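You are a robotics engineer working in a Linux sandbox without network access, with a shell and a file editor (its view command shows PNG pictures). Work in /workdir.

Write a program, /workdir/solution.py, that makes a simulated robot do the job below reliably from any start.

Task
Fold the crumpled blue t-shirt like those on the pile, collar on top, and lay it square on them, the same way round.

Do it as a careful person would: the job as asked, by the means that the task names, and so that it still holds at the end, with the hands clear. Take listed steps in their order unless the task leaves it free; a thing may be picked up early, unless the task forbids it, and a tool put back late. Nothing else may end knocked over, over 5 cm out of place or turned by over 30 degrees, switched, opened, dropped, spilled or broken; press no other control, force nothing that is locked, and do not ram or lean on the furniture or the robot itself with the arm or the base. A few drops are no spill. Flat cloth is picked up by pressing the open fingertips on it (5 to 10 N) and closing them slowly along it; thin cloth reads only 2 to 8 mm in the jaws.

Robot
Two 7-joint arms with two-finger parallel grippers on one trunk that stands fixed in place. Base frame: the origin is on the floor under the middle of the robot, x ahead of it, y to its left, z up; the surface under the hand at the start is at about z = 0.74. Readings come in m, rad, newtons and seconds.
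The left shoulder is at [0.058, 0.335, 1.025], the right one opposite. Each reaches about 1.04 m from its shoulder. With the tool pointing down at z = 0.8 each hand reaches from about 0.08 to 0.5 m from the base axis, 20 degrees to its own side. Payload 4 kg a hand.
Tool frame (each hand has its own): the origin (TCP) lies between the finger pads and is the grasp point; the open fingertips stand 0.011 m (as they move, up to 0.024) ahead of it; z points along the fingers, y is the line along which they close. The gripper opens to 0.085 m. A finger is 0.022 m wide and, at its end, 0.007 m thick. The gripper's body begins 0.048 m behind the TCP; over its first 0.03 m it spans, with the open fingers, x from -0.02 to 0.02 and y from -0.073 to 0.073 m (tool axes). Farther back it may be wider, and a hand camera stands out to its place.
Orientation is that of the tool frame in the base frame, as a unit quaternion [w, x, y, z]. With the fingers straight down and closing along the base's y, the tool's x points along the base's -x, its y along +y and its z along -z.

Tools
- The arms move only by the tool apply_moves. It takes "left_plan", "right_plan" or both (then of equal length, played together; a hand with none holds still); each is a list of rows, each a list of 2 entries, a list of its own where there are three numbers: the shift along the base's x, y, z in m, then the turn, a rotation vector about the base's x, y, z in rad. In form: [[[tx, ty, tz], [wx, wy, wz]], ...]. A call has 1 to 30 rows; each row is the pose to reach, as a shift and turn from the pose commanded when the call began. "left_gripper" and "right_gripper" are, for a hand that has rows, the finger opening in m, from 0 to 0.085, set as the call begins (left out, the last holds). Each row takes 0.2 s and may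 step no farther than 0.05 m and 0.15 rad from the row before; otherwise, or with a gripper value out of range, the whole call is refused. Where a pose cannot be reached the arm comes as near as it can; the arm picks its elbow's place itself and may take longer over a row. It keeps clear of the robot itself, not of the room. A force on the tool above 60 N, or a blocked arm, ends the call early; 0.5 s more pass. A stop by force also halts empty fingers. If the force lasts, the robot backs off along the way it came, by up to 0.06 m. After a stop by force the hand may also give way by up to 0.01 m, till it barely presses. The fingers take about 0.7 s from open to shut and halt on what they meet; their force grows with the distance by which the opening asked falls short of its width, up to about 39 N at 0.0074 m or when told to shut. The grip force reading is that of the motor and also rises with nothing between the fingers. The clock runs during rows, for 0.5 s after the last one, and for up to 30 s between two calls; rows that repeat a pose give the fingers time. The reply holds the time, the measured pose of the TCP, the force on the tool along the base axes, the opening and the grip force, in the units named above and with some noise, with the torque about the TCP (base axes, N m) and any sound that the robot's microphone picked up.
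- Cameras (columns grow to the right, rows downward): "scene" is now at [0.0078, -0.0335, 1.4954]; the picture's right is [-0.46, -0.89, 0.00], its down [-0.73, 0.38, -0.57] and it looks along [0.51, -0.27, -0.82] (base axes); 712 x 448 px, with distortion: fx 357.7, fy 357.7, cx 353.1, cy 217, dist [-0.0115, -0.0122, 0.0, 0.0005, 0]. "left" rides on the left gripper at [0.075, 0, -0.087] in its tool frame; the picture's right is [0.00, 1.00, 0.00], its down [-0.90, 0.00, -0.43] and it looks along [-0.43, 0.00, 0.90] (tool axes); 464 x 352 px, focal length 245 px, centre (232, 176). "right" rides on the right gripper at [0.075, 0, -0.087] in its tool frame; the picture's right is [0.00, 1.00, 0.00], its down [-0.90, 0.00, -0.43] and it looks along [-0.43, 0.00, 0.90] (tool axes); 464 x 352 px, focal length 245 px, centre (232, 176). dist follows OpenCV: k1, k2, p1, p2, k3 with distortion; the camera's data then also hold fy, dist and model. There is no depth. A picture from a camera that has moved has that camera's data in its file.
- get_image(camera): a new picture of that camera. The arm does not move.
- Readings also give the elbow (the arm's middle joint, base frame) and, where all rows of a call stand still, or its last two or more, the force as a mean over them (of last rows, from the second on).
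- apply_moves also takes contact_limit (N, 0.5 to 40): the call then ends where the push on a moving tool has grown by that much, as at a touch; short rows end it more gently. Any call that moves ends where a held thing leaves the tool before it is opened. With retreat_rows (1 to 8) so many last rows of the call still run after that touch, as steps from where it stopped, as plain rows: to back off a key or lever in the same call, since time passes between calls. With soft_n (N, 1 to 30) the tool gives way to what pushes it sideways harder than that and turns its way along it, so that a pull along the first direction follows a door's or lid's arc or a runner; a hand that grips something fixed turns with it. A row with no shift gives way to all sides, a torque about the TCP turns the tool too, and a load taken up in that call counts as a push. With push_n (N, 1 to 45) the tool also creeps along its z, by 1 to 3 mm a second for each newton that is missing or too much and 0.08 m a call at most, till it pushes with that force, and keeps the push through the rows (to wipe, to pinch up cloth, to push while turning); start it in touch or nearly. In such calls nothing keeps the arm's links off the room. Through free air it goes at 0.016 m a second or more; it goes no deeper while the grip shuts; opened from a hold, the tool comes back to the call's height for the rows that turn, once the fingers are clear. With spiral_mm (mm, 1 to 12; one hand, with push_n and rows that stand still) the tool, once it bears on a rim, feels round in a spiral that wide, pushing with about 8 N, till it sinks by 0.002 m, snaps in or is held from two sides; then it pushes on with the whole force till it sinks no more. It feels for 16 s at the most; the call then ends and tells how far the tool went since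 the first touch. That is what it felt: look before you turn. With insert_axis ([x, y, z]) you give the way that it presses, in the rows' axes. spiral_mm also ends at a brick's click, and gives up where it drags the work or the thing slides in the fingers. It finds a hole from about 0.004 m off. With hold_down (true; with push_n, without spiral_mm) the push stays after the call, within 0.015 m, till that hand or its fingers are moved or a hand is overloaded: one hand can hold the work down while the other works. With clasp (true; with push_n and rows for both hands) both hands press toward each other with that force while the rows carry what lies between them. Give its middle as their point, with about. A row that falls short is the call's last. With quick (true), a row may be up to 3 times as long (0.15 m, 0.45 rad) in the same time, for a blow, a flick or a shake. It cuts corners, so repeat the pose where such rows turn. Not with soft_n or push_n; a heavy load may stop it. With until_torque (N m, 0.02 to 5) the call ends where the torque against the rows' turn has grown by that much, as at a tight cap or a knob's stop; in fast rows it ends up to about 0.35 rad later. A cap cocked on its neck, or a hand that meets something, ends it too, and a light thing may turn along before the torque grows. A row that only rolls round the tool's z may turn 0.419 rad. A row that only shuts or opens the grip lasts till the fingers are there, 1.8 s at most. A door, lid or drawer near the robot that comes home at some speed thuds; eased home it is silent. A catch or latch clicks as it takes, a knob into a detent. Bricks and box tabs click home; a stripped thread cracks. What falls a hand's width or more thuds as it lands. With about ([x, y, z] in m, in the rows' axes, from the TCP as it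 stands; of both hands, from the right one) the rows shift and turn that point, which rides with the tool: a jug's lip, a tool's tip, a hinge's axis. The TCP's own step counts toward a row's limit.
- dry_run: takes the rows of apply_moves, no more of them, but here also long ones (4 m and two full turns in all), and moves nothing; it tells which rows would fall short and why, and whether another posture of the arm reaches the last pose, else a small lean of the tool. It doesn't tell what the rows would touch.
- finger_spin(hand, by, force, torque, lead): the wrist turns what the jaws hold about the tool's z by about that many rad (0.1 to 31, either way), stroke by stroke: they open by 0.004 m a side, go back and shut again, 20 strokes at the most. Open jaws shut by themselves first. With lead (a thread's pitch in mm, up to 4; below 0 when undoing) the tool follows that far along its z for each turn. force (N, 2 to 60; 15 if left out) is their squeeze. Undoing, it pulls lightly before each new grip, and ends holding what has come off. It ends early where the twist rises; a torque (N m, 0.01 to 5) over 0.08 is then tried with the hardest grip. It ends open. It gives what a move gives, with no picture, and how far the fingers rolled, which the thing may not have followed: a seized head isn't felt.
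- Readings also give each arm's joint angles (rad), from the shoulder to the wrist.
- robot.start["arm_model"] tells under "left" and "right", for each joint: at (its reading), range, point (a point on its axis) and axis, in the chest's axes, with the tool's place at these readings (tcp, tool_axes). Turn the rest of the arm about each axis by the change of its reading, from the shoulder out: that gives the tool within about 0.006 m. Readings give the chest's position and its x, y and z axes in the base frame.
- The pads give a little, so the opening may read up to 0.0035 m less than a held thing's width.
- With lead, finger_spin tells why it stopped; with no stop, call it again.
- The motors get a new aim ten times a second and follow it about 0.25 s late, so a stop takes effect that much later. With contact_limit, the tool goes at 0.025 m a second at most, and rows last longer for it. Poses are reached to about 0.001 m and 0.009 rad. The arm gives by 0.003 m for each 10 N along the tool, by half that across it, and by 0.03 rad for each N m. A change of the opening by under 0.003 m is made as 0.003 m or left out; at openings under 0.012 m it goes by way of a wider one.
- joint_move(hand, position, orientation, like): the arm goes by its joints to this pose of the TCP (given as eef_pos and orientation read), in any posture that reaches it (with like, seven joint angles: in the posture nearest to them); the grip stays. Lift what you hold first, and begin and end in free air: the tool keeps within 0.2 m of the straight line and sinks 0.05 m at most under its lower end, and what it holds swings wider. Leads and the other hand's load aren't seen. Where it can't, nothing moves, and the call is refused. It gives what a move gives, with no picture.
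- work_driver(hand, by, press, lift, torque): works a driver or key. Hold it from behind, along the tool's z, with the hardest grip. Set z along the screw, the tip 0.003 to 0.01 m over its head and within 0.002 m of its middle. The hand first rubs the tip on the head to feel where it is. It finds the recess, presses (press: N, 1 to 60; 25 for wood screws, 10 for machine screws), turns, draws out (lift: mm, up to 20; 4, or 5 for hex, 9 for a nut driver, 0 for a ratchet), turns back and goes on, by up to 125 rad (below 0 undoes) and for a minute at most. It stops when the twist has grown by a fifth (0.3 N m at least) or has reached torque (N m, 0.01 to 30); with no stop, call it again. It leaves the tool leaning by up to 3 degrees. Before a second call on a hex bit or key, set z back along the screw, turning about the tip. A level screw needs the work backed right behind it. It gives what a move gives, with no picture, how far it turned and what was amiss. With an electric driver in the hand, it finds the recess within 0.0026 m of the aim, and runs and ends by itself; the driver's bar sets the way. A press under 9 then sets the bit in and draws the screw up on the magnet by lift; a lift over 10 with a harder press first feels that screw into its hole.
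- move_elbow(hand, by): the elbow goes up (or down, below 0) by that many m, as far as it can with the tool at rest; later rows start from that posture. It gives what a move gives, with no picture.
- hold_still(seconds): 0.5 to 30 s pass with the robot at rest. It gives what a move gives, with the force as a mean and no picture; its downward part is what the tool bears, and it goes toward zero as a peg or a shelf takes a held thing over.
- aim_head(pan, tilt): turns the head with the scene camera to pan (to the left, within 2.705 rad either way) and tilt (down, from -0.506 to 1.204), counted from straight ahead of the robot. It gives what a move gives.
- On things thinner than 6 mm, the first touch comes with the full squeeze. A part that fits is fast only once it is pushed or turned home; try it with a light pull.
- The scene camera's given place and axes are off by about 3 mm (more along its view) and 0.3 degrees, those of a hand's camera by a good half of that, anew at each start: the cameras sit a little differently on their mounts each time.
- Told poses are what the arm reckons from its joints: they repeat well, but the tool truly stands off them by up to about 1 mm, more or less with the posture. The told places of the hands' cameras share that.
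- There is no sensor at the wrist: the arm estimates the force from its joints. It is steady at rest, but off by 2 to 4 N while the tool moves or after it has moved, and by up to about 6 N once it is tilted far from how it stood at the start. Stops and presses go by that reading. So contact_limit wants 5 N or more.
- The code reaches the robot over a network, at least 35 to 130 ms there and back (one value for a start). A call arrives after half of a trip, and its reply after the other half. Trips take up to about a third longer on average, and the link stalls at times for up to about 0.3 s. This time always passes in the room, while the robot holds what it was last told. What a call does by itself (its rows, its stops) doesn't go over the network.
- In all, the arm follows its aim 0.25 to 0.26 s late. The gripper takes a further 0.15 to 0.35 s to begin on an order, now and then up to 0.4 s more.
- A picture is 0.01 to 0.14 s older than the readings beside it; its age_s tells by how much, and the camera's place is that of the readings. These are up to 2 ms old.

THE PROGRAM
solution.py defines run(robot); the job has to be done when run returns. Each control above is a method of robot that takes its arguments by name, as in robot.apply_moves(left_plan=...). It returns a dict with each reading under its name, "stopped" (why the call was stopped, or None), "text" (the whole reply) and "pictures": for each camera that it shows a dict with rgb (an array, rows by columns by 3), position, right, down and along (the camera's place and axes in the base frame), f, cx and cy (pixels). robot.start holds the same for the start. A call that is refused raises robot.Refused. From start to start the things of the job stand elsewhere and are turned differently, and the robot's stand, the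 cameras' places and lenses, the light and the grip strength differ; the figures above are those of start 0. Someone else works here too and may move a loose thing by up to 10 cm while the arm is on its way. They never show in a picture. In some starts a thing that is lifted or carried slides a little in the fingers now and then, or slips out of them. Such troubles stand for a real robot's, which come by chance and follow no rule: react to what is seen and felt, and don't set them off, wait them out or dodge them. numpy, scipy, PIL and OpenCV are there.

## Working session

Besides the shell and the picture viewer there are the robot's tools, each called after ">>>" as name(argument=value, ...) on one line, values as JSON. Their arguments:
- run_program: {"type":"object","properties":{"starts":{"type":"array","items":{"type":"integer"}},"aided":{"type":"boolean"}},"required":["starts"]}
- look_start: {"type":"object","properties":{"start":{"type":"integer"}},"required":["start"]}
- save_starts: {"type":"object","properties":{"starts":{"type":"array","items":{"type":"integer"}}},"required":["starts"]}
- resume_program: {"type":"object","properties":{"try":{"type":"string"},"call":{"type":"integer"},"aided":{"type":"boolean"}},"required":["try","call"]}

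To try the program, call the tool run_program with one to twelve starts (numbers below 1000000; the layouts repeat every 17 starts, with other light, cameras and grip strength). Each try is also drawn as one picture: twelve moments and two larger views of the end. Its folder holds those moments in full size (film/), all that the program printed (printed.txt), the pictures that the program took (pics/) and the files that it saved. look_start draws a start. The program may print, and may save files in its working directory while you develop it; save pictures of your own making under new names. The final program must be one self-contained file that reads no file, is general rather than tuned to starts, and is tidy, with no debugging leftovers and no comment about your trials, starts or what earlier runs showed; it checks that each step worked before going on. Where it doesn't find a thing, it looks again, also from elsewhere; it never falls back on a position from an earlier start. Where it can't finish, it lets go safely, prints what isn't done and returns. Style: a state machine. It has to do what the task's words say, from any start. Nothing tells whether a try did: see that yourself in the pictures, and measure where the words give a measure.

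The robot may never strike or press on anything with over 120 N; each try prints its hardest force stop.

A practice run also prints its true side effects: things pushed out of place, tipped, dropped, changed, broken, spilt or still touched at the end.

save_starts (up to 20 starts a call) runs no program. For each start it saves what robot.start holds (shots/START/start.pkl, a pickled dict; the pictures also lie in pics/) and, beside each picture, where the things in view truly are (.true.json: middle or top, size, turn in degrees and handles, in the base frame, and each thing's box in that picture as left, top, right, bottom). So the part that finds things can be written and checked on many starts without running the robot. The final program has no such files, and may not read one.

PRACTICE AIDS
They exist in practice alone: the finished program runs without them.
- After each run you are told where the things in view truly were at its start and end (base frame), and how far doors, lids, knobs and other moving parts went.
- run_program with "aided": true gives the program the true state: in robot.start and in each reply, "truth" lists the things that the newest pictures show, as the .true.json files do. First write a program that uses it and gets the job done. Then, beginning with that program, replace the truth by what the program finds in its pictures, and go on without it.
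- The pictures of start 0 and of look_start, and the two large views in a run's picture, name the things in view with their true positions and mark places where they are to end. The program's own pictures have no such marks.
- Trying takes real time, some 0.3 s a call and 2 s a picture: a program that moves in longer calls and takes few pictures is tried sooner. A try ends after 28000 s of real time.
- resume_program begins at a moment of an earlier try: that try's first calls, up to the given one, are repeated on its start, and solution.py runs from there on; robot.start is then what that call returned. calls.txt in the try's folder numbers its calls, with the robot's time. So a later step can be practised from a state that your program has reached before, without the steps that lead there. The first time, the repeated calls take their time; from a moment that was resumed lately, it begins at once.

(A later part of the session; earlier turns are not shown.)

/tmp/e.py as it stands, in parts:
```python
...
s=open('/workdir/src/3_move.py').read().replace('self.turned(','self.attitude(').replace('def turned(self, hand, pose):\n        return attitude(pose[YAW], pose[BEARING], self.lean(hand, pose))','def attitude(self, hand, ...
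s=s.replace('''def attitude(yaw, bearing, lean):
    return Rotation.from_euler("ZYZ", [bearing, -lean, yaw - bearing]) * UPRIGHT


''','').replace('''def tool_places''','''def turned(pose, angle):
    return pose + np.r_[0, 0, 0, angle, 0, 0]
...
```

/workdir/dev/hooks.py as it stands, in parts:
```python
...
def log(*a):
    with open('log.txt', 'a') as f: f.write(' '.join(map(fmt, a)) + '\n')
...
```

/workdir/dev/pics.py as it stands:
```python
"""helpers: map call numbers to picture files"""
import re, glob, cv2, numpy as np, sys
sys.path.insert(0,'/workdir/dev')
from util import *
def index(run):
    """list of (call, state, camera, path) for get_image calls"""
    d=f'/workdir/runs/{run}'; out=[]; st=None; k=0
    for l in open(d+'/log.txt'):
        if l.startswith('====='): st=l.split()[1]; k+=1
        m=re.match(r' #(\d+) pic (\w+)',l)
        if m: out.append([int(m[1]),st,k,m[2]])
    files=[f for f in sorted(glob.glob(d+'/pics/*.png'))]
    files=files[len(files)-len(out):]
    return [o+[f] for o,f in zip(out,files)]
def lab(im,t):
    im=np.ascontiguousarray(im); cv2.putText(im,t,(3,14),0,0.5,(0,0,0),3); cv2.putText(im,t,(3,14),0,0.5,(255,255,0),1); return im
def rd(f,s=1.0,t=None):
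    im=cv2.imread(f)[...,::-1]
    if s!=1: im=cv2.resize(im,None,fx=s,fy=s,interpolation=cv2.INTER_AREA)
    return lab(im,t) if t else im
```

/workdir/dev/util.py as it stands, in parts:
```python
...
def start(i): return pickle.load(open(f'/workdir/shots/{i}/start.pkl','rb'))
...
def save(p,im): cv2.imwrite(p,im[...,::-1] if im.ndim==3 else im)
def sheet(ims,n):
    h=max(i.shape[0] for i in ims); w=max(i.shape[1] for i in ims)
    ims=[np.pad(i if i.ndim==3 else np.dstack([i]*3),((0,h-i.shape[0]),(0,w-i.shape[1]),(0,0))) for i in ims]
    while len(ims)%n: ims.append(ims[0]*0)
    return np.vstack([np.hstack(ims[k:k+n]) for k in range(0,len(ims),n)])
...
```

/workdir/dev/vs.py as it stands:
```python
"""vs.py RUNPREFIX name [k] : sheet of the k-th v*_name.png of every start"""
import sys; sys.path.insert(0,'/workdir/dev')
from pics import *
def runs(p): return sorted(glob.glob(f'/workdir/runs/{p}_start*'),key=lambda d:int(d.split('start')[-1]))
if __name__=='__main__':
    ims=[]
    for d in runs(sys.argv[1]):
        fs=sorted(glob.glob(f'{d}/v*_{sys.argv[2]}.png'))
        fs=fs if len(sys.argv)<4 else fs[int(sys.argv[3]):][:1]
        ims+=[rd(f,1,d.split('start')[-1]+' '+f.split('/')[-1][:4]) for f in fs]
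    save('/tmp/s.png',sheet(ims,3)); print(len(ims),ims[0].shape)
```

```bash
cd /workdir && python - <<'E'
import sys; sys.path.insert(0,'dev')
from vs import *
ims=[]
for d in runs('013'):
    I=[x for x in index(d.split('/')[-1]) if x[1]=='take_hem' and x[3]=='scene']
    if I: ims.append(rd(I[0][4],0.62,d[-7:]))
save('/tmp/s.png',sheet(ims,4))
E
```

```text
(no output)
```

View /tmp/s.png

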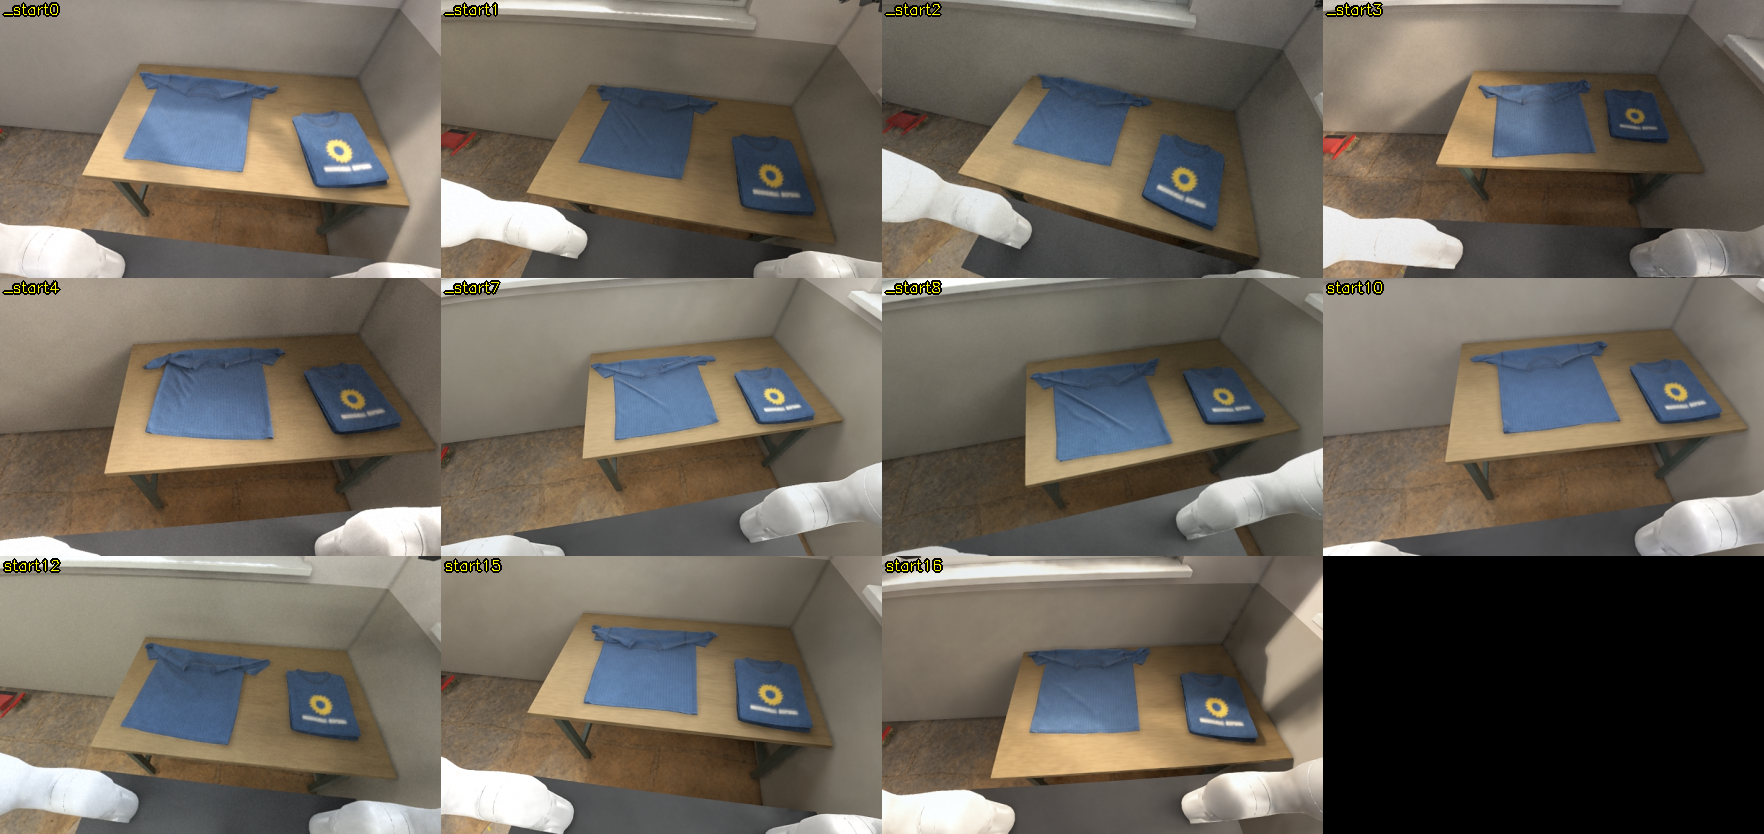

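```bash
cd /workdir && grep -E "=====|LENGTH|sleeve fit|tip off|print area" runs/013_start5/log.txt | cut -c1-150; diff <(grep -v '#dbg' src_v2/5_unfold.py) <(grep -v '#dbg' src/5_unfold.py) | grep -E "face_up|able_hand|nearer_hand"; python - <<'E'
import sys; sys.path.insert(0,'dev')
from vs import *
ims=[]
for s in (5,12,15,3,4):
  for f in sorted(glob.glob(f'runs/013_start{s}/v*_sleeve.png'))[(1 if s==5 else 2):][:8 if s==5 else 4]:
    ims.append(rd(f,0.8,f'{s} '+f.split('/')[-1][:4]))
save('/tmp/s.png',sheet(ims,4))
E
```

```text
===== survey call 0.0 wall 0.037
===== pick_up call 15.0 wall 38.8305
print area 0.0
sleeve fit <[ 0.634 -0.413] 257.8 [-1.  1. -1.]> 0.2475 face up 0.0
===== take_lowest call 22.0 wall 468.0297
LENGTH 0.3601 1.0
===== take_lowest call 35.0 wall 908.1363
LENGTH 0.6833 2.0
===== spread call 44.0 wall 1043.4854
print area 0.0
sleeve fit <[ 0.975 -0.714] 107.9 [-1.  1. -1.]> 0.4075 face up 0.0
   tip off [0.0022, 0.0043] 0.175
===== pick_up call 58.0 wall 1413.068
print area 0.0
sleeve fit <[ 0.641 -0.488] 48.2 [-1.  1. -1.]> 0.7025 face up 0.0
===== take_lowest call 69.0 wall 1769.0546
LENGTH 0.7253 2.0
===== spread call 83.0 wall 1954.1063
print area 0.0
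sleeve fit <[0.967 0.063] -125.7 [-1.  1. -1.]> 0.4125 face up 0.0
===== pick_up call 98.0 wall 2283.7346
print area 0.0
sleeve fit <[ 1.087 -0.506] 151.6 [-1.  1. -1.]> 0.6525 face up 0.0
   tip off [0.0219, -0.0192] 0.1275
===== take_lowest call 109.0 wall 2503.6464
LENGTH 0.7343 2.0
===== spread call 118.0 wall 2577.1833
print area 0.0
sleeve fit <[ 1.145 -0.1  ] -158.4 [-1.  1. -1.]> 0.3825 face up 0.0
===== pick_up call 133.0 wall 2826.2954
print area 0.0
sleeve fit <[ 1.124 -0.06 ] 205.0 [-1.  1. -1.]> 0.6175 face up 0.0
   tip off [0.0149, -0.0048] 0.1425
===== take_lowest call 145.0 wall 3075.9307
LENGTH 0.7147 2.0
===== spread call 159.0 wall 3247.6355
print area 0.0
sleeve fit <[1.069 0.026] -125.4 [-1.  1. -1.]> 0.445 face up 0.0
   tip off [0.0211, -0.0072] 0.16
===== pick_up call 174.0 wall 3557.7249
print area 0.0
sleeve fit <[ 1.162 -0.451] 163.8 [-1.  1. -1.]> 0.4875 face up 0.0
   tip off [-0.0095, 0.0119] 0.1725
===== take_lowest call 185.0 wall 3902.3701
LENGTH 0.5092 2.0
===== take_lowest call 199.0 wall 4240.6497
LENGTH 0.7373 3.0
===== spread call 208.0 wall 4308.327
<             hand, height, self.regrasps = nearer_hand(middle), 0.7, 0
>             hand, height, self.regrasps = self.able_hand("left", middle), 0.7, 0
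<                 return HANDS[int((side > 0) == face_up)], (corner - side * 0.035 * shirt.right, heading(shirt.right))
>                 return HANDS[int((side > 0) != face_up)], (corner - side * 0.035 * shirt.right, heading(shirt.right))
```

View /tmp/s.png

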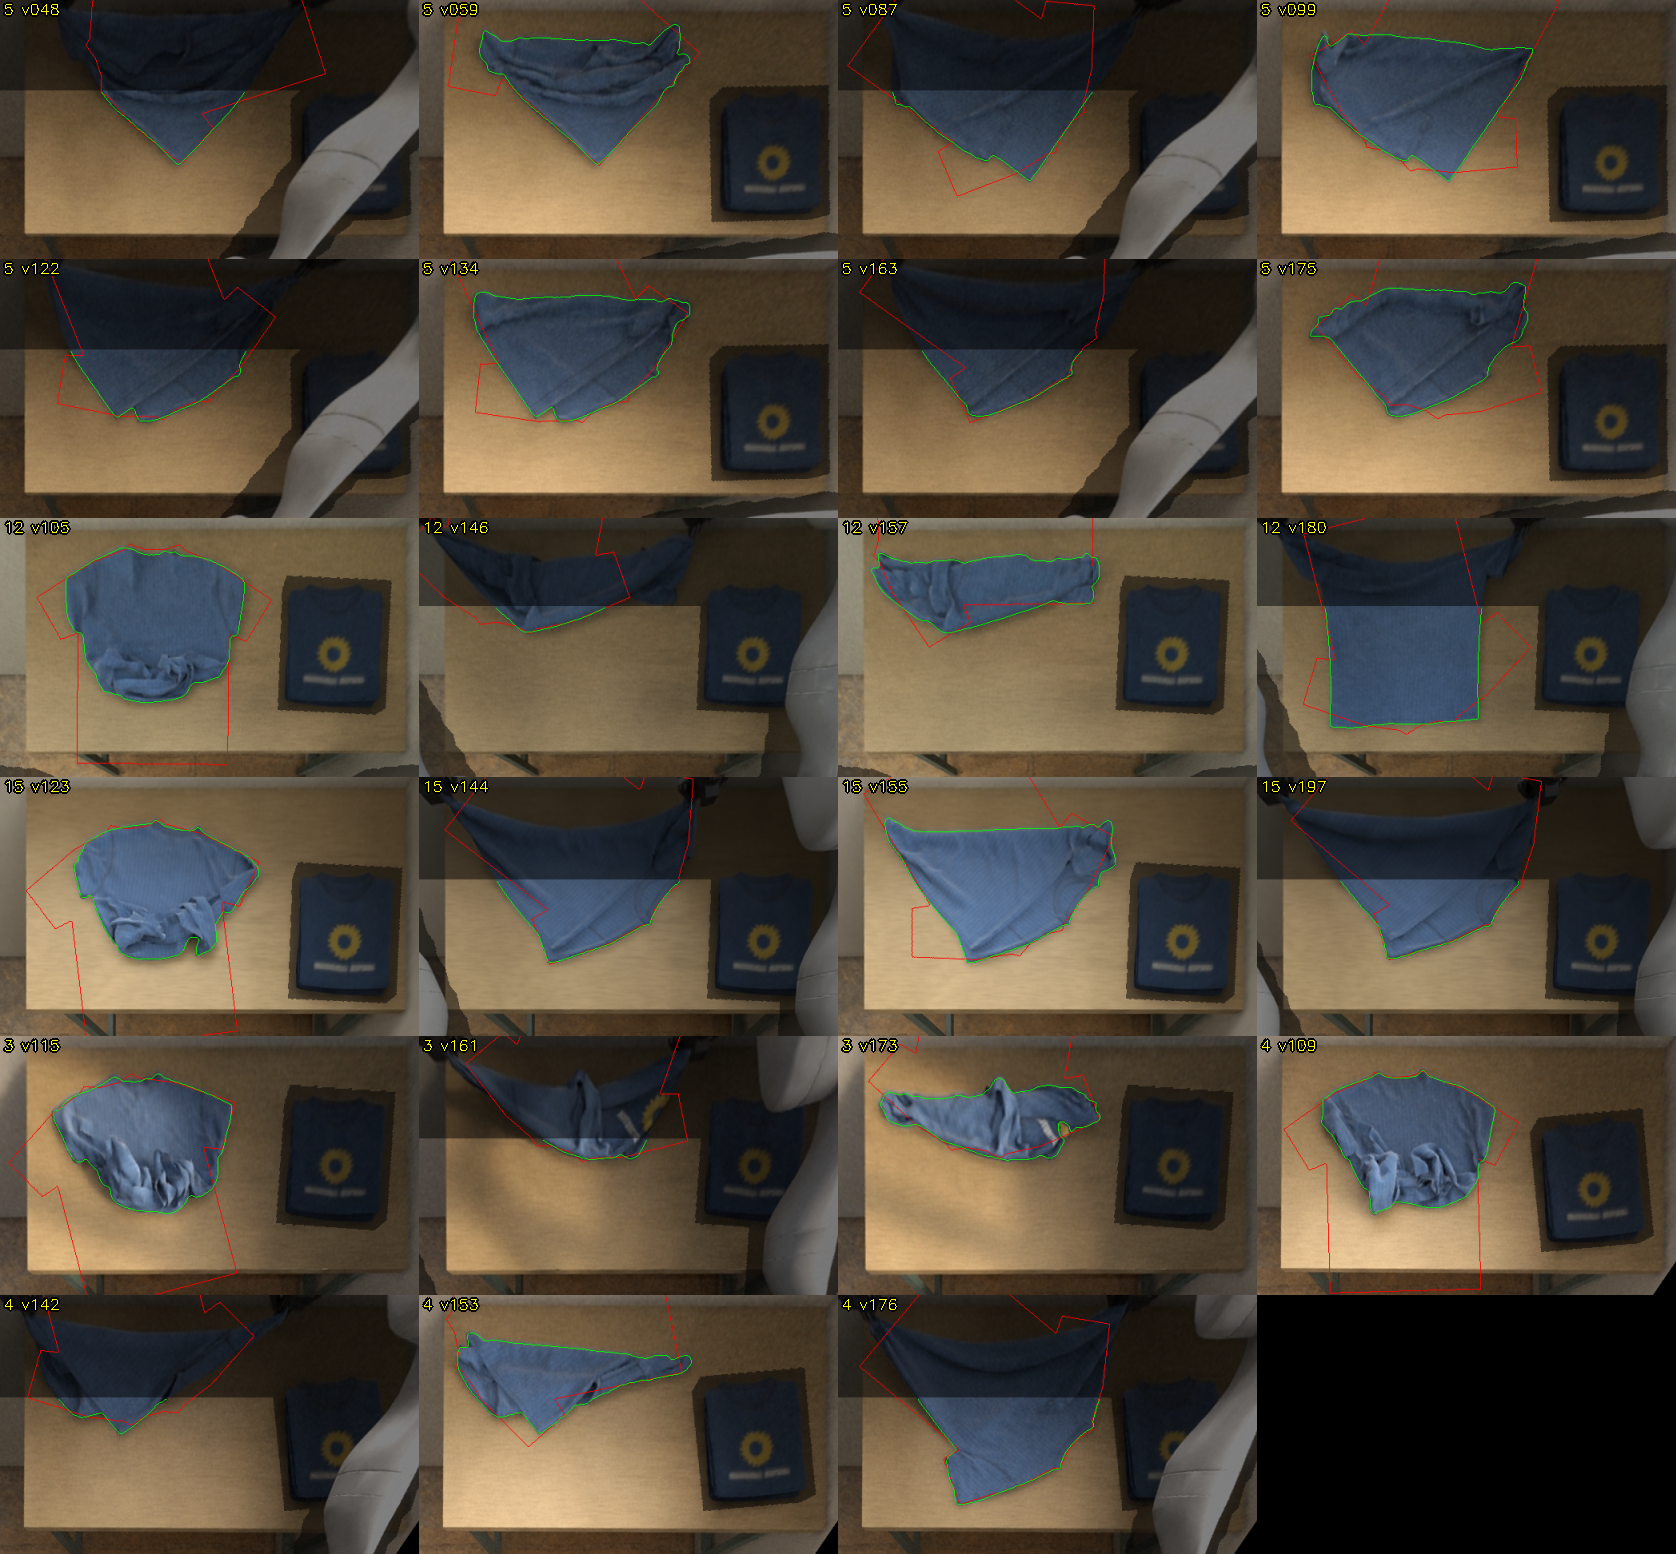

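```bash
cd /workdir && python - <<'E'
import sys; sys.path.insert(0,'dev')
from vs import *
ims=[]
for p in ('010','013'):
 for d in runs(p):
  L=open(d+'/log.txt').read()
  fs=sorted(glob.glob(f'{d}/v*_sleeve.png'))
  m=re.search(r'===== spread call (\d+)',L)
  if not m: continue
  f=[f for f in fs if int(f.split('/')[-1][1:4])>=int(m[1])]
  if not f: continue
  rest=L[m.end():]; fit=re.search(r'sleeve fit.*> ([\d.]+) face up (\d)',rest)
  ims.append(rd(f[0],0.8,f'{d[5:]} {fit[1]} up{fit[2]} n{L[:m.start()].count("LENGTH")}'))
  print(d, re.findall(r'LENGTH ([\d.]+)',L[:m.start()]), re.findall(r"'own_corners': (.*?), 'neck",rest[:fit.start()])[-1:])
save('/tmp/s.png',sheet(ims,4))
E
```

```text
/workdir/runs/010_start0 ['0.422', '0.7377'] ['[[0.883, -0.17, 0.845], [0.623, 0.094, 0.742], [0.824, 0.491, 0.84], [0.462, 0.034, 0.741]]']
/workdir/runs/010_start1 ['0.5429', '0.7541'] ['[[0.834, 0.519, 0.861], [0.587, 0.198, 0.742], [0.756, -0.197, 0.765], [0.449, 0.255, 0.743]]']
/workdir/runs/010_start2 ['0.3838', '0.747'] ['[[0.464, 0.296, 0.755], [0.786, -0.003, 0.811], [0.35, 0.146, 0.748], [0.783, 0.673, 0.792]]']
/workdir/runs/010_start4 ['0.4677', '0.7593'] ['[[0.596, -0.119, 0.758], [0.88, -0.39, 0.903], [0.439, -0.18, 0.747], [0.868, 0.3, 0.883]]']
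/workdir/runs/010_start5 ['0.5637', '0.7632'] ['[[0.825, 0.057, 0.845], [0.561, -0.231, 0.742], [0.791, -0.619, 0.848], [0.436, -0.157, 0.743]]']
/workdir/runs/010_start6 ['0.4685', '0.771'] ['[[0.526, 0.315, 0.742], [0.813, 0.596, 0.85], [0.36, 0.344, 0.741], [0.812, -0.106, 0.861]]']
/workdir/runs/010_start7 ['0.421', '0.7558'] ['[[0.589, -0.204, 0.756], [0.885, -0.491, 0.82], [0.47, -0.29, 0.742], [0.897, 0.208, 0.869]]']
/workdir/runs/010_start12 ['0.5057', '0.7694'] ['[[0.516, 0.223, 0.742], [0.824, 0.515, 0.828], [0.374, 0.364, 0.748], [0.765, -0.184, 0.824]]']
/workdir/runs/010_start13 ['0.4011', '0.3168', '0.7484'] ['[[0.929, 0.259, 0.828], [0.653, 0.032, 0.742], [0.894, -0.398, 0.857], [0.503, -0.062, 0.744]]']
/workdir/runs/010_start14 ['0.405', '0.7234'] ['[[0.855, 0.316, 0.808], [0.554, 0.052, 0.741], [0.862, -0.359, 0.829], [0.448, 0.189, 0.746]]']
/workdir/runs/010_start16 ['0.387', '0.7406'] ['[[0.577, 0.115, 0.741], [0.822, 0.331, 0.857], [0.336, 0.144, 0.743], [0.801, -0.328, 0.862]]']
/workdir/runs/013_start0 ['0.3496', '0.7383'] ['[[0.627, 0.232, 0.748], [0.894, 0.485, 0.859], [0.398, 0.264, 0.742], [0.868, -0.181, 0.876]]']
/workdir/runs/013_start1 ['0.494', '0.7622'] ['[[0.533, 0.246, 0.741], [0.816, 0.528, 0.884], [0.357, 0.296, 0.742], [0.813, -0.166, 0.871]]']
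/workdir/runs/013_start2 ['0.4909', '0.7426'] ['[[0.533, 0.356, 0.742], [0.805, 0.652, 0.883], [0.358, 0.422, 0.741], [0.807, -0.02, 0.88]]']
/workdir/runs/013_start3 ['0.3999', '0.7684'] ['[[0.934, -0.248, 0.888], [0.656, -0.009, 0.753], [0.895, 0.45, 0.826], [0.452, -0.076, 0.747]]']
/workdir/runs/013_start4 ['0.4029', '0.7436'] ['[[0.88, -0.389, 0.891], [0.6, -0.115, 0.751], [0.885, 0.295, 0.856], [0.438, -0.133, 0.745]]']
/workdir/runs/013_start5 ['0.3601', '0.6833'] ['[[0.795, -0.58, 0.889], [0.464, -0.329, 0.743], [0.806, 0.033, 0.899], [0.815, -0.584, 0.876]]']
/workdir/runs/013_start7 ['0.3344', '0.7442'] ['[[0.621, -0.102, 0.742], [0.91, 0.2, 0.835], [0.444, -0.011, 0.741], [0.91, -0.47, 0.866]]']
/workdir/runs/013_start8 ['0.344', '0.7592'] ['[[0.51, -0.11, 0.747], [0.808, 0.164, 0.889], [0.401, -0.02, 0.742], [0.819, -0.526, 0.875]]']
/workdir/runs/013_start10 ['0.4156', '0.7954'] ['[[0.91, -0.468, 0.859], [0.635, -0.167, 0.758], [0.92, 0.257, 0.86], [0.462, -0.212, 0.747]]']
/workdir/runs/013_start12 ['0.5094', '0.7973'] ['[[0.515, 0.246, 0.741], [0.823, 0.516, 0.869], [0.342, 0.324, 0.746], [0.795, -0.215, 0.838]]']
/workdir/runs/013_start15 ['0.4135', '0.7561'] ['[[0.927, -0.157, 0.854], [0.666, 0.103, 0.75], [0.883, 0.514, 0.853], [0.428, 0.081, 0.747]]']
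/workdir/runs/013_start16 ['0.3915', '0.7504'] ['[[0.678, 0.128, 0.768], [0.81, 0.335, 0.814], [0.349, 0.139, 0.746], [0.805, -0.331, 0.848]]']
```

View /tmp/s.png

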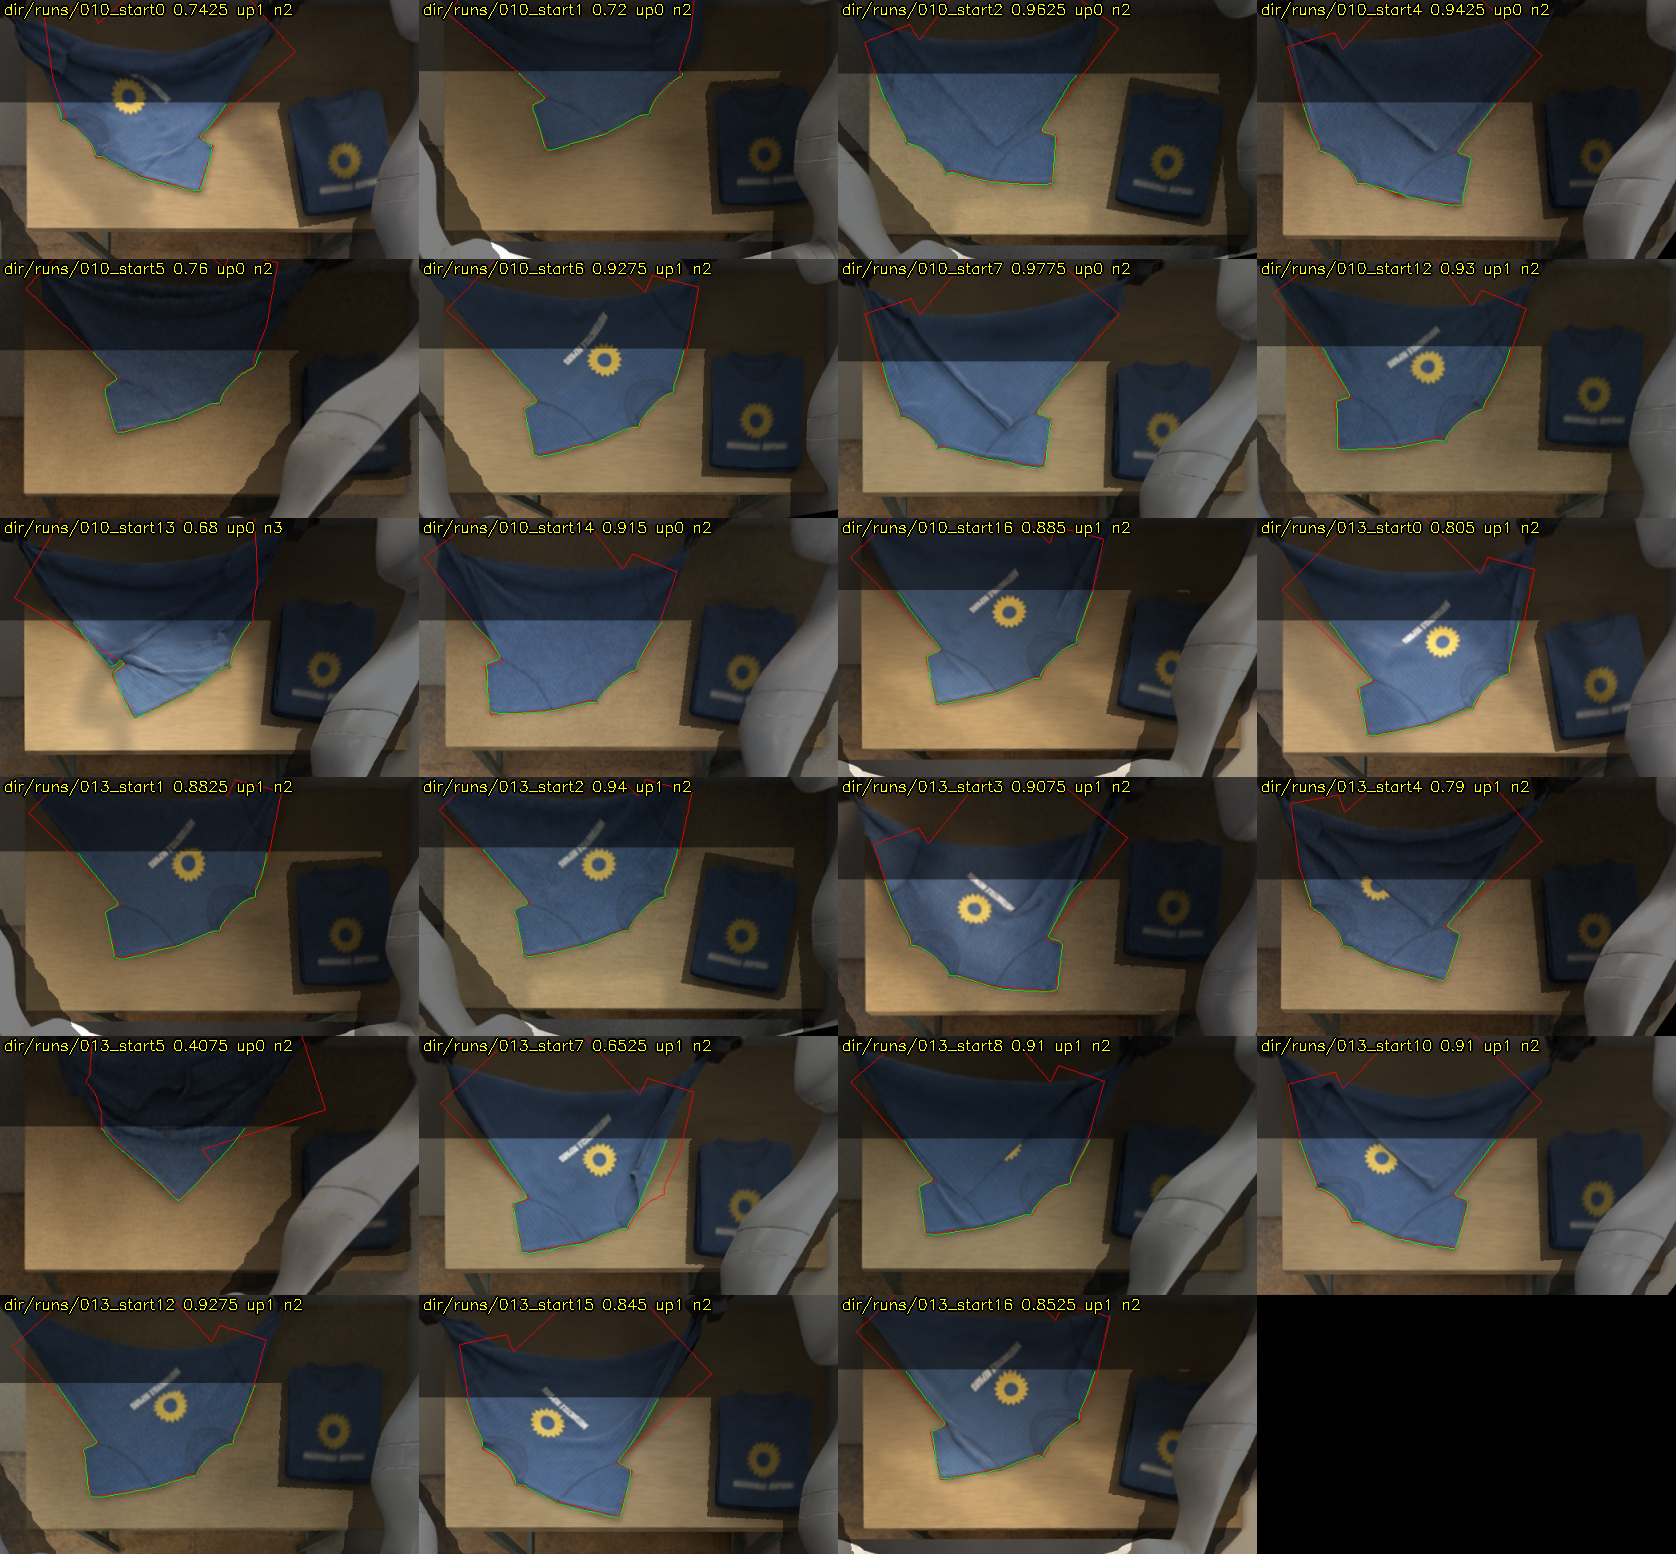

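```bash
cd /workdir && for s in 5 15; do echo "-- $s"; grep -B3 "sleeve fit" runs/013_start$s/log.txt | grep -oE "^ #[0-9]+ apply_moves.*|'own_corners.*" | cut -c1-200; done; python - <<'E'
import sys; sys.path.insert(0,'dev')
from vs import *
ims=[]
for r,ns in (('013_start5',(99,134,175)),('013_start15',(155,)),('013_start12',(105,)),('013_start1',(106,))):
    for x in index(r):
        if x[0] in ns:
            im=rd(x[4]); b=im.astype(int); m=(b[...,2]-b[...,0]>15); 
            n,l,st,c=cv2.connectedComponentsWithStats(m.astype(np.uint8)); i=1+st[1:,4].argmax(); cx,cy=c[i].astype(int)
            ims.append(lab(cv2.resize(im[max(cy-100,0):cy+100,max(cx-140,0):cx+140],None,fx=2.1,fy=2.1,interpolation=cv2.INTER_CUBIC),f'{r} {x[0]}'))
save('/tmp/s.png',sheet(ims,3))
E
```

```text
-- 5
'own_corners': [[0.375, -0.456, 0.741], [0.469, -0.485, 0.799], [0.359, -0.525, 0.741], [0.436, -0.419, 0.741]], 'neck': [0.425, -0.526, 0.742]} 
 #47 apply_moves l15,r15 real 120 t=89.0 | [0.8   0.033 0.11 ] F[0.3, -0.1, -2.8] w0.003 e0.20 | [ 0.801 -0.58   0.109] F[-0.2, -1.3, -0.2] w0.0041 e-0.50 
'own_corners': [[0.795, -0.58, 0.889], [0.464, -0.329, 0.743], [0.806, 0.033, 0.899], [0.815, -0.584, 0.876]], 'neck': [0.721, -0.261, 0.769]} 
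'own_corners': [[0.778, -0.616, 0.752], [0.464, -0.329, 0.743], [0.84, 0.011, 0.741], [0.829, -0.551, 0.744]], 'neck': [0.721, -0.257, 0.771]} 
 #86 apply_moves l15,r15 real 82 t=143.8 | [0.801 0.054 0.11 ] F[0.4, 2.2, -1.5] w0.0022 e0.17 | [ 0.8   -0.602  0.109] F[-0.5, -0.7, 0.3] w0.0019 e-0.53 
'own_corners': [[0.447, -0.398, 0.742], [0.753, -0.593, 0.838], [0.474, -0.211, 0.746], [0.677, 0.025, 0.741]], 'neck': [0.729, 0.044, 0.799]} 
'own_corners': [[0.447, -0.398, 0.742], [0.76, -0.591, 0.76], [0.474, -0.211, 0.746], [0.677, 0.025, 0.741]], 'neck': [0.74, 0.046, 0.762]} 
 #121 apply_moves l15,r15 real 65 t=194.3 | [0.8   0.059 0.111] F[-1.5, -0.7, -1.8] w0.003 e0.16 | [ 0.801 -0.607  0.11 ] F[-1.2, 1.1, 0.7] w0.003 e-0.53 
'own_corners': [[0.502, -0.11, 0.745], [0.793, 0.062, 0.869], [0.464, -0.229, 0.748], [0.821, -0.477, 0.778]], 'neck': [0.675, -0.525, 0.775]} 
'own_corners': [[0.505, -0.11, 0.745], [0.801, 0.044, 0.744], [0.465, -0.229, 0.748], [0.837, -0.464, 0.741]], 'neck': [0.678, -0.535, 0.742]} 
 #162 apply_moves l15,r15 real 68 t=253.4 | [0.801 0.049 0.11 ] F[0.0, -1.0, -3.2] w0.003 e0.18 | [ 0.802 -0.596  0.11 ] F[-0.7, -0.2, -0.7] w0.0041 e-0.52 
'own_corners': [[0.534, -0.15, 0.745], [0.812, 0.044, 0.867], [0.479, -0.206, 0.749], [0.801, -0.495, 0.812]], 'neck': [0.674, -0.518, 0.742]} 
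'own_corners': [[0.536, -0.15, 0.745], [0.759, 0.042, 0.754], [0.48, -0.206, 0.749], [0.861, -0.478, 0.741]], 'neck': [0.674, -0.518, 0.742]} 
-- 15
'own_corners': [[0.54, 0.003, 0.741], [0.629, 0.043, 0.799], [0.574, -0.059, 0.741], [0.561, 0.071, 0.741]], 'neck': [0.624, -0.017, 0.742]} 
 #58 apply_moves l16,r16 real 67 t=98.3 | [0.906 0.525 0.11 ] F[-3.5, -1.7, 1.4] w0.002 e0.47 | [ 0.908 -0.163  0.111] F[0.9, 0.7, 0.4] w0.002 e-0.28 
'own_corners': [[0.927, -0.157, 0.854], [0.666, 0.103, 0.75], [0.883, 0.514, 0.853], [0.428, 0.081, 0.747]], 'neck': [0.599, 0.415, 0.742]} 
'own_corners': [[0.599, 0.066, 0.741], [0.578, 0.166, 0.782], [0.846, 0.385, 0.75], [0.773, -0.077, 0.741]], 'neck': [0.962, 0.124, 0.742]} 
 #143 apply_moves l16,r16 real 66 t=243.9 | [0.907 0.507 0.111] F[-2.3, -2.8, 1.4] w0.0027 e0.41 | [ 0.908 -0.146  0.109] F[0.3, -0.3, -0.2] w0.0024 e-0.27 
'own_corners': [[0.581, 0.265, 0.746], [0.922, 0.51, 0.863], [0.543, 0.254, 0.743], [0.837, -0.157, 0.805]], 'neck': [0.735, -0.078, 0.742]} 
'own_corners': [[0.581, 0.265, 0.746], [0.93, 0.514, 0.741], [0.543, 0.253, 0.743], [0.858, -0.176, 0.768]], 'neck': [0.735, -0.078, 0.742]} 
 #196 apply_moves l16,r16 real 74 t=317.5 | [0.908 0.512 0.11 ] F[-2.4, -3.7, 2.6] w0.0032 e0.45 | [ 0.908 -0.15   0.11 ] F[1.2, 0.1, 0.1] w0.0052 e-0.27 
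'own_corners': [[0.603, 0.264, 0.75], [0.924, 0.516, 0.856], [0.554, 0.251, 0.742], [0.909, -0.165, 0.78]], 'neck': [0.729, -0.089, 0.744]} 
```

View /tmp/s.png

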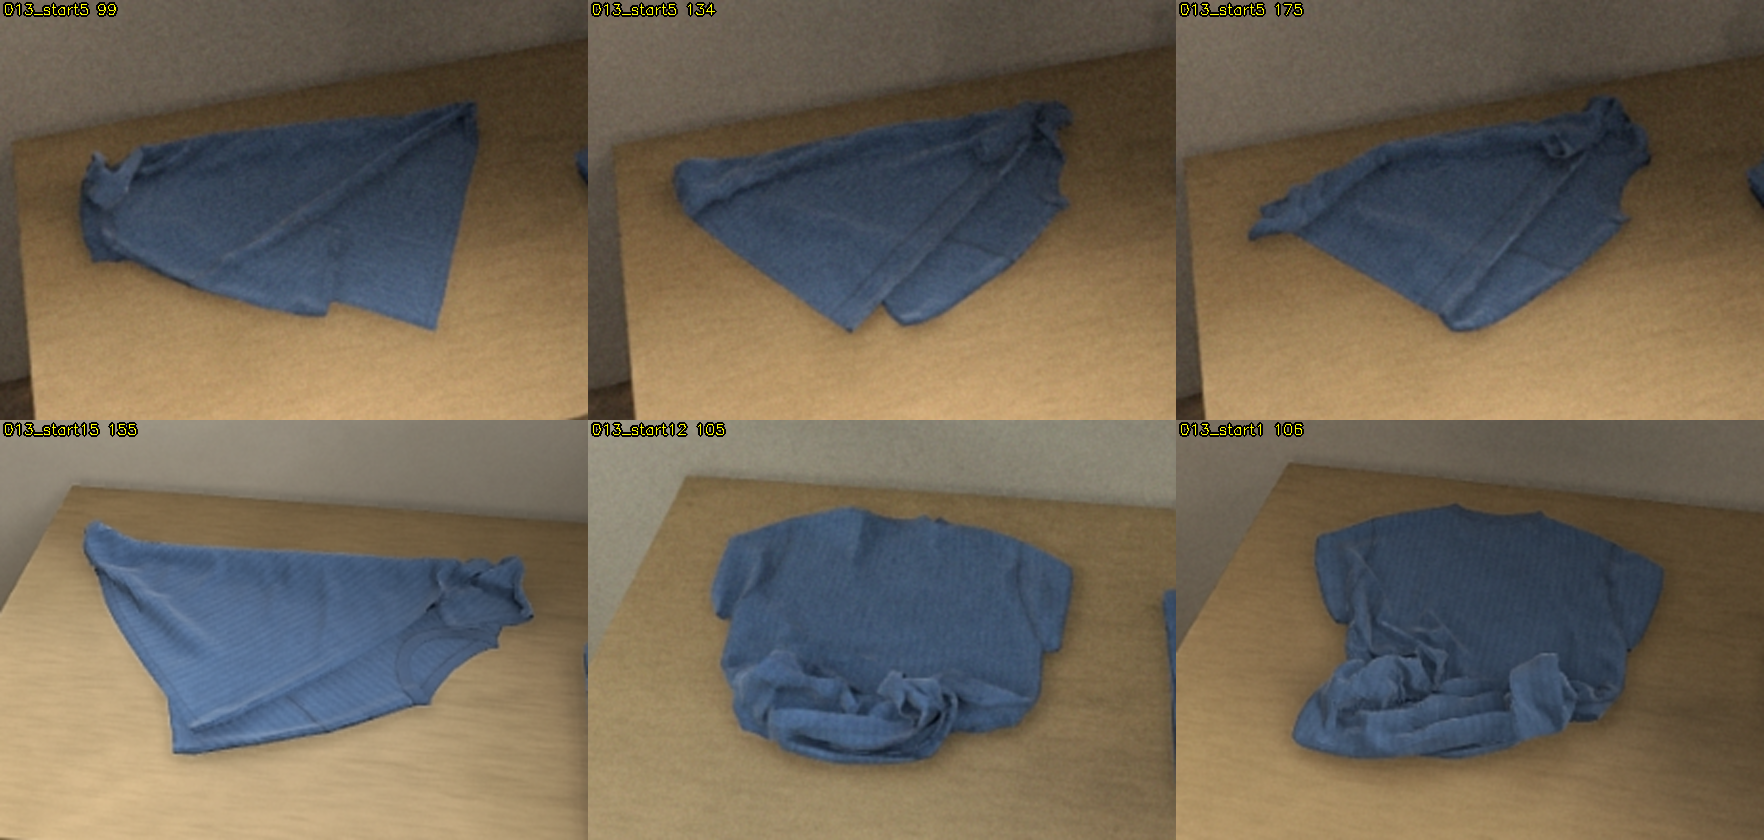

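```bash
cd /workdir && python - <<'E'
import sys; sys.path.insert(0,'dev')
from vs import *
ims=[]
for r in ('013_start5','013_start15','013_start10'):
    L=open(f'runs/{r}/log.txt').read().splitlines(); I={x[0]:x for x in index(r)}
    for i,l in enumerate(L):
        if l.startswith('LENGTH') and float(l.split()[1])>0.67:
            j=max(k for k in range(i) if L[k].startswith('LOWEST'))
            n=int(re.match(r' #(\d+)',L[j-1])[1])
            print(r,n,L[j][:40],re.findall(r"'own_corners': (.*)",L[j-2]))
            ims.append(rd(I[n][4],0.9,f'{r} {n}'))
save('/tmp/s.png',sheet(ims,4))
E
```

```text
013_start5 40 LOWEST [0.5393, -0.135, 0.17] holder [0. ["[[0.531, -0.146, 1.608], [0.485, -0.15, 1.147], [0.523, -0.092, 0.918], [0.531, -0.134, 1.626]], 'neck': [0.436, -0.143, 1.259]} "]
013_start5 79 LOWEST [0.5705, -0.0115, 0.19] holder [0 ["[[0.532, -0.141, 1.245], [0.528, -0.12, 1.647], [0.538, -0.097, 1.146], [0.613, -0.188, 0.936]], 'neck': [0.453, 0.0, 1.016]} "]
013_start5 114 LOWEST [0.619, -0.0764, 0.14] holder [0. ["[[0.5, -0.069, 1.037], [0.561, -0.028, 0.895], [0.49, -0.084, 1.101], [0.586, -0.064, 1.485]], 'neck': [0.482, -0.075, 1.466]} "]
013_start5 155 LOWEST [0.4769, -0.0822, 0.18] holder [0 ["[[0.612, -0.153, 1.081], [0.472, -0.101, 0.925], [0.655, -0.092, 1.129], [0.514, -0.069, 1.53]], 'neck': [0.573, -0.042, 1.466]} "]
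013_start5 204 LOWEST [0.5432, -0.101, 0.21] holder [0. ["[[0.503, -0.124, 1.116], [0.541, -0.057, 0.946], [0.598, -0.205, 1.131], [0.525, -0.081, 1.695]], 'neck': [0.586, -0.076, 1.48]} "]
013_start15 51 LOWEST [0.5224, 0.0694, 0.23] holder [0. ["[[0.554, 0.065, 1.747], [0.478, 0.003, 1.315], [0.563, 0.115, 0.976], [0.462, 0.134, 1.211]], 'neck': [0.477, 0.07, 1.061]} "]
013_start15 136 LOWEST [0.5379, 0.0812, 0.2] holder [0.5 ["[[0.425, 0.022, 1.116], [0.504, 0.073, 0.94], [0.602, 0.058, 1.112], [0.532, 0.013, 1.582]], 'neck': [0.53, 0.009, 1.47]} "]
013_start15 189 LOWEST [0.484, 0.0384, 0.165] holder [0. ["[[0.625, 0.006, 1.091], [0.452, 0.005, 0.909], [0.559, 0.114, 1.077], [0.59, 0.1, 1.628]], 'neck': [0.49, 0.135, 1.447]} "]
013_start10 35 LOWEST [0.5307, 0.0835, 0.22] holder [0. ["[[0.538, -0.006, 1.763], [0.446, -0.027, 1.324], [0.495, 0.079, 0.979], [0.561, 0.058, 1.227]], 'neck': [0.556, -0.024, 1.073]} "]
013_start10 136 LOWEST [0.6057, -0.0993, 0.11] holder [0 ["[[0.621, -0.044, 1.067], [0.592, -0.068, 0.846], [0.572, -0.04, 0.988], [0.526, 0.024, 1.629]], 'neck': [0.469, 0.014, 1.341]} "]
```

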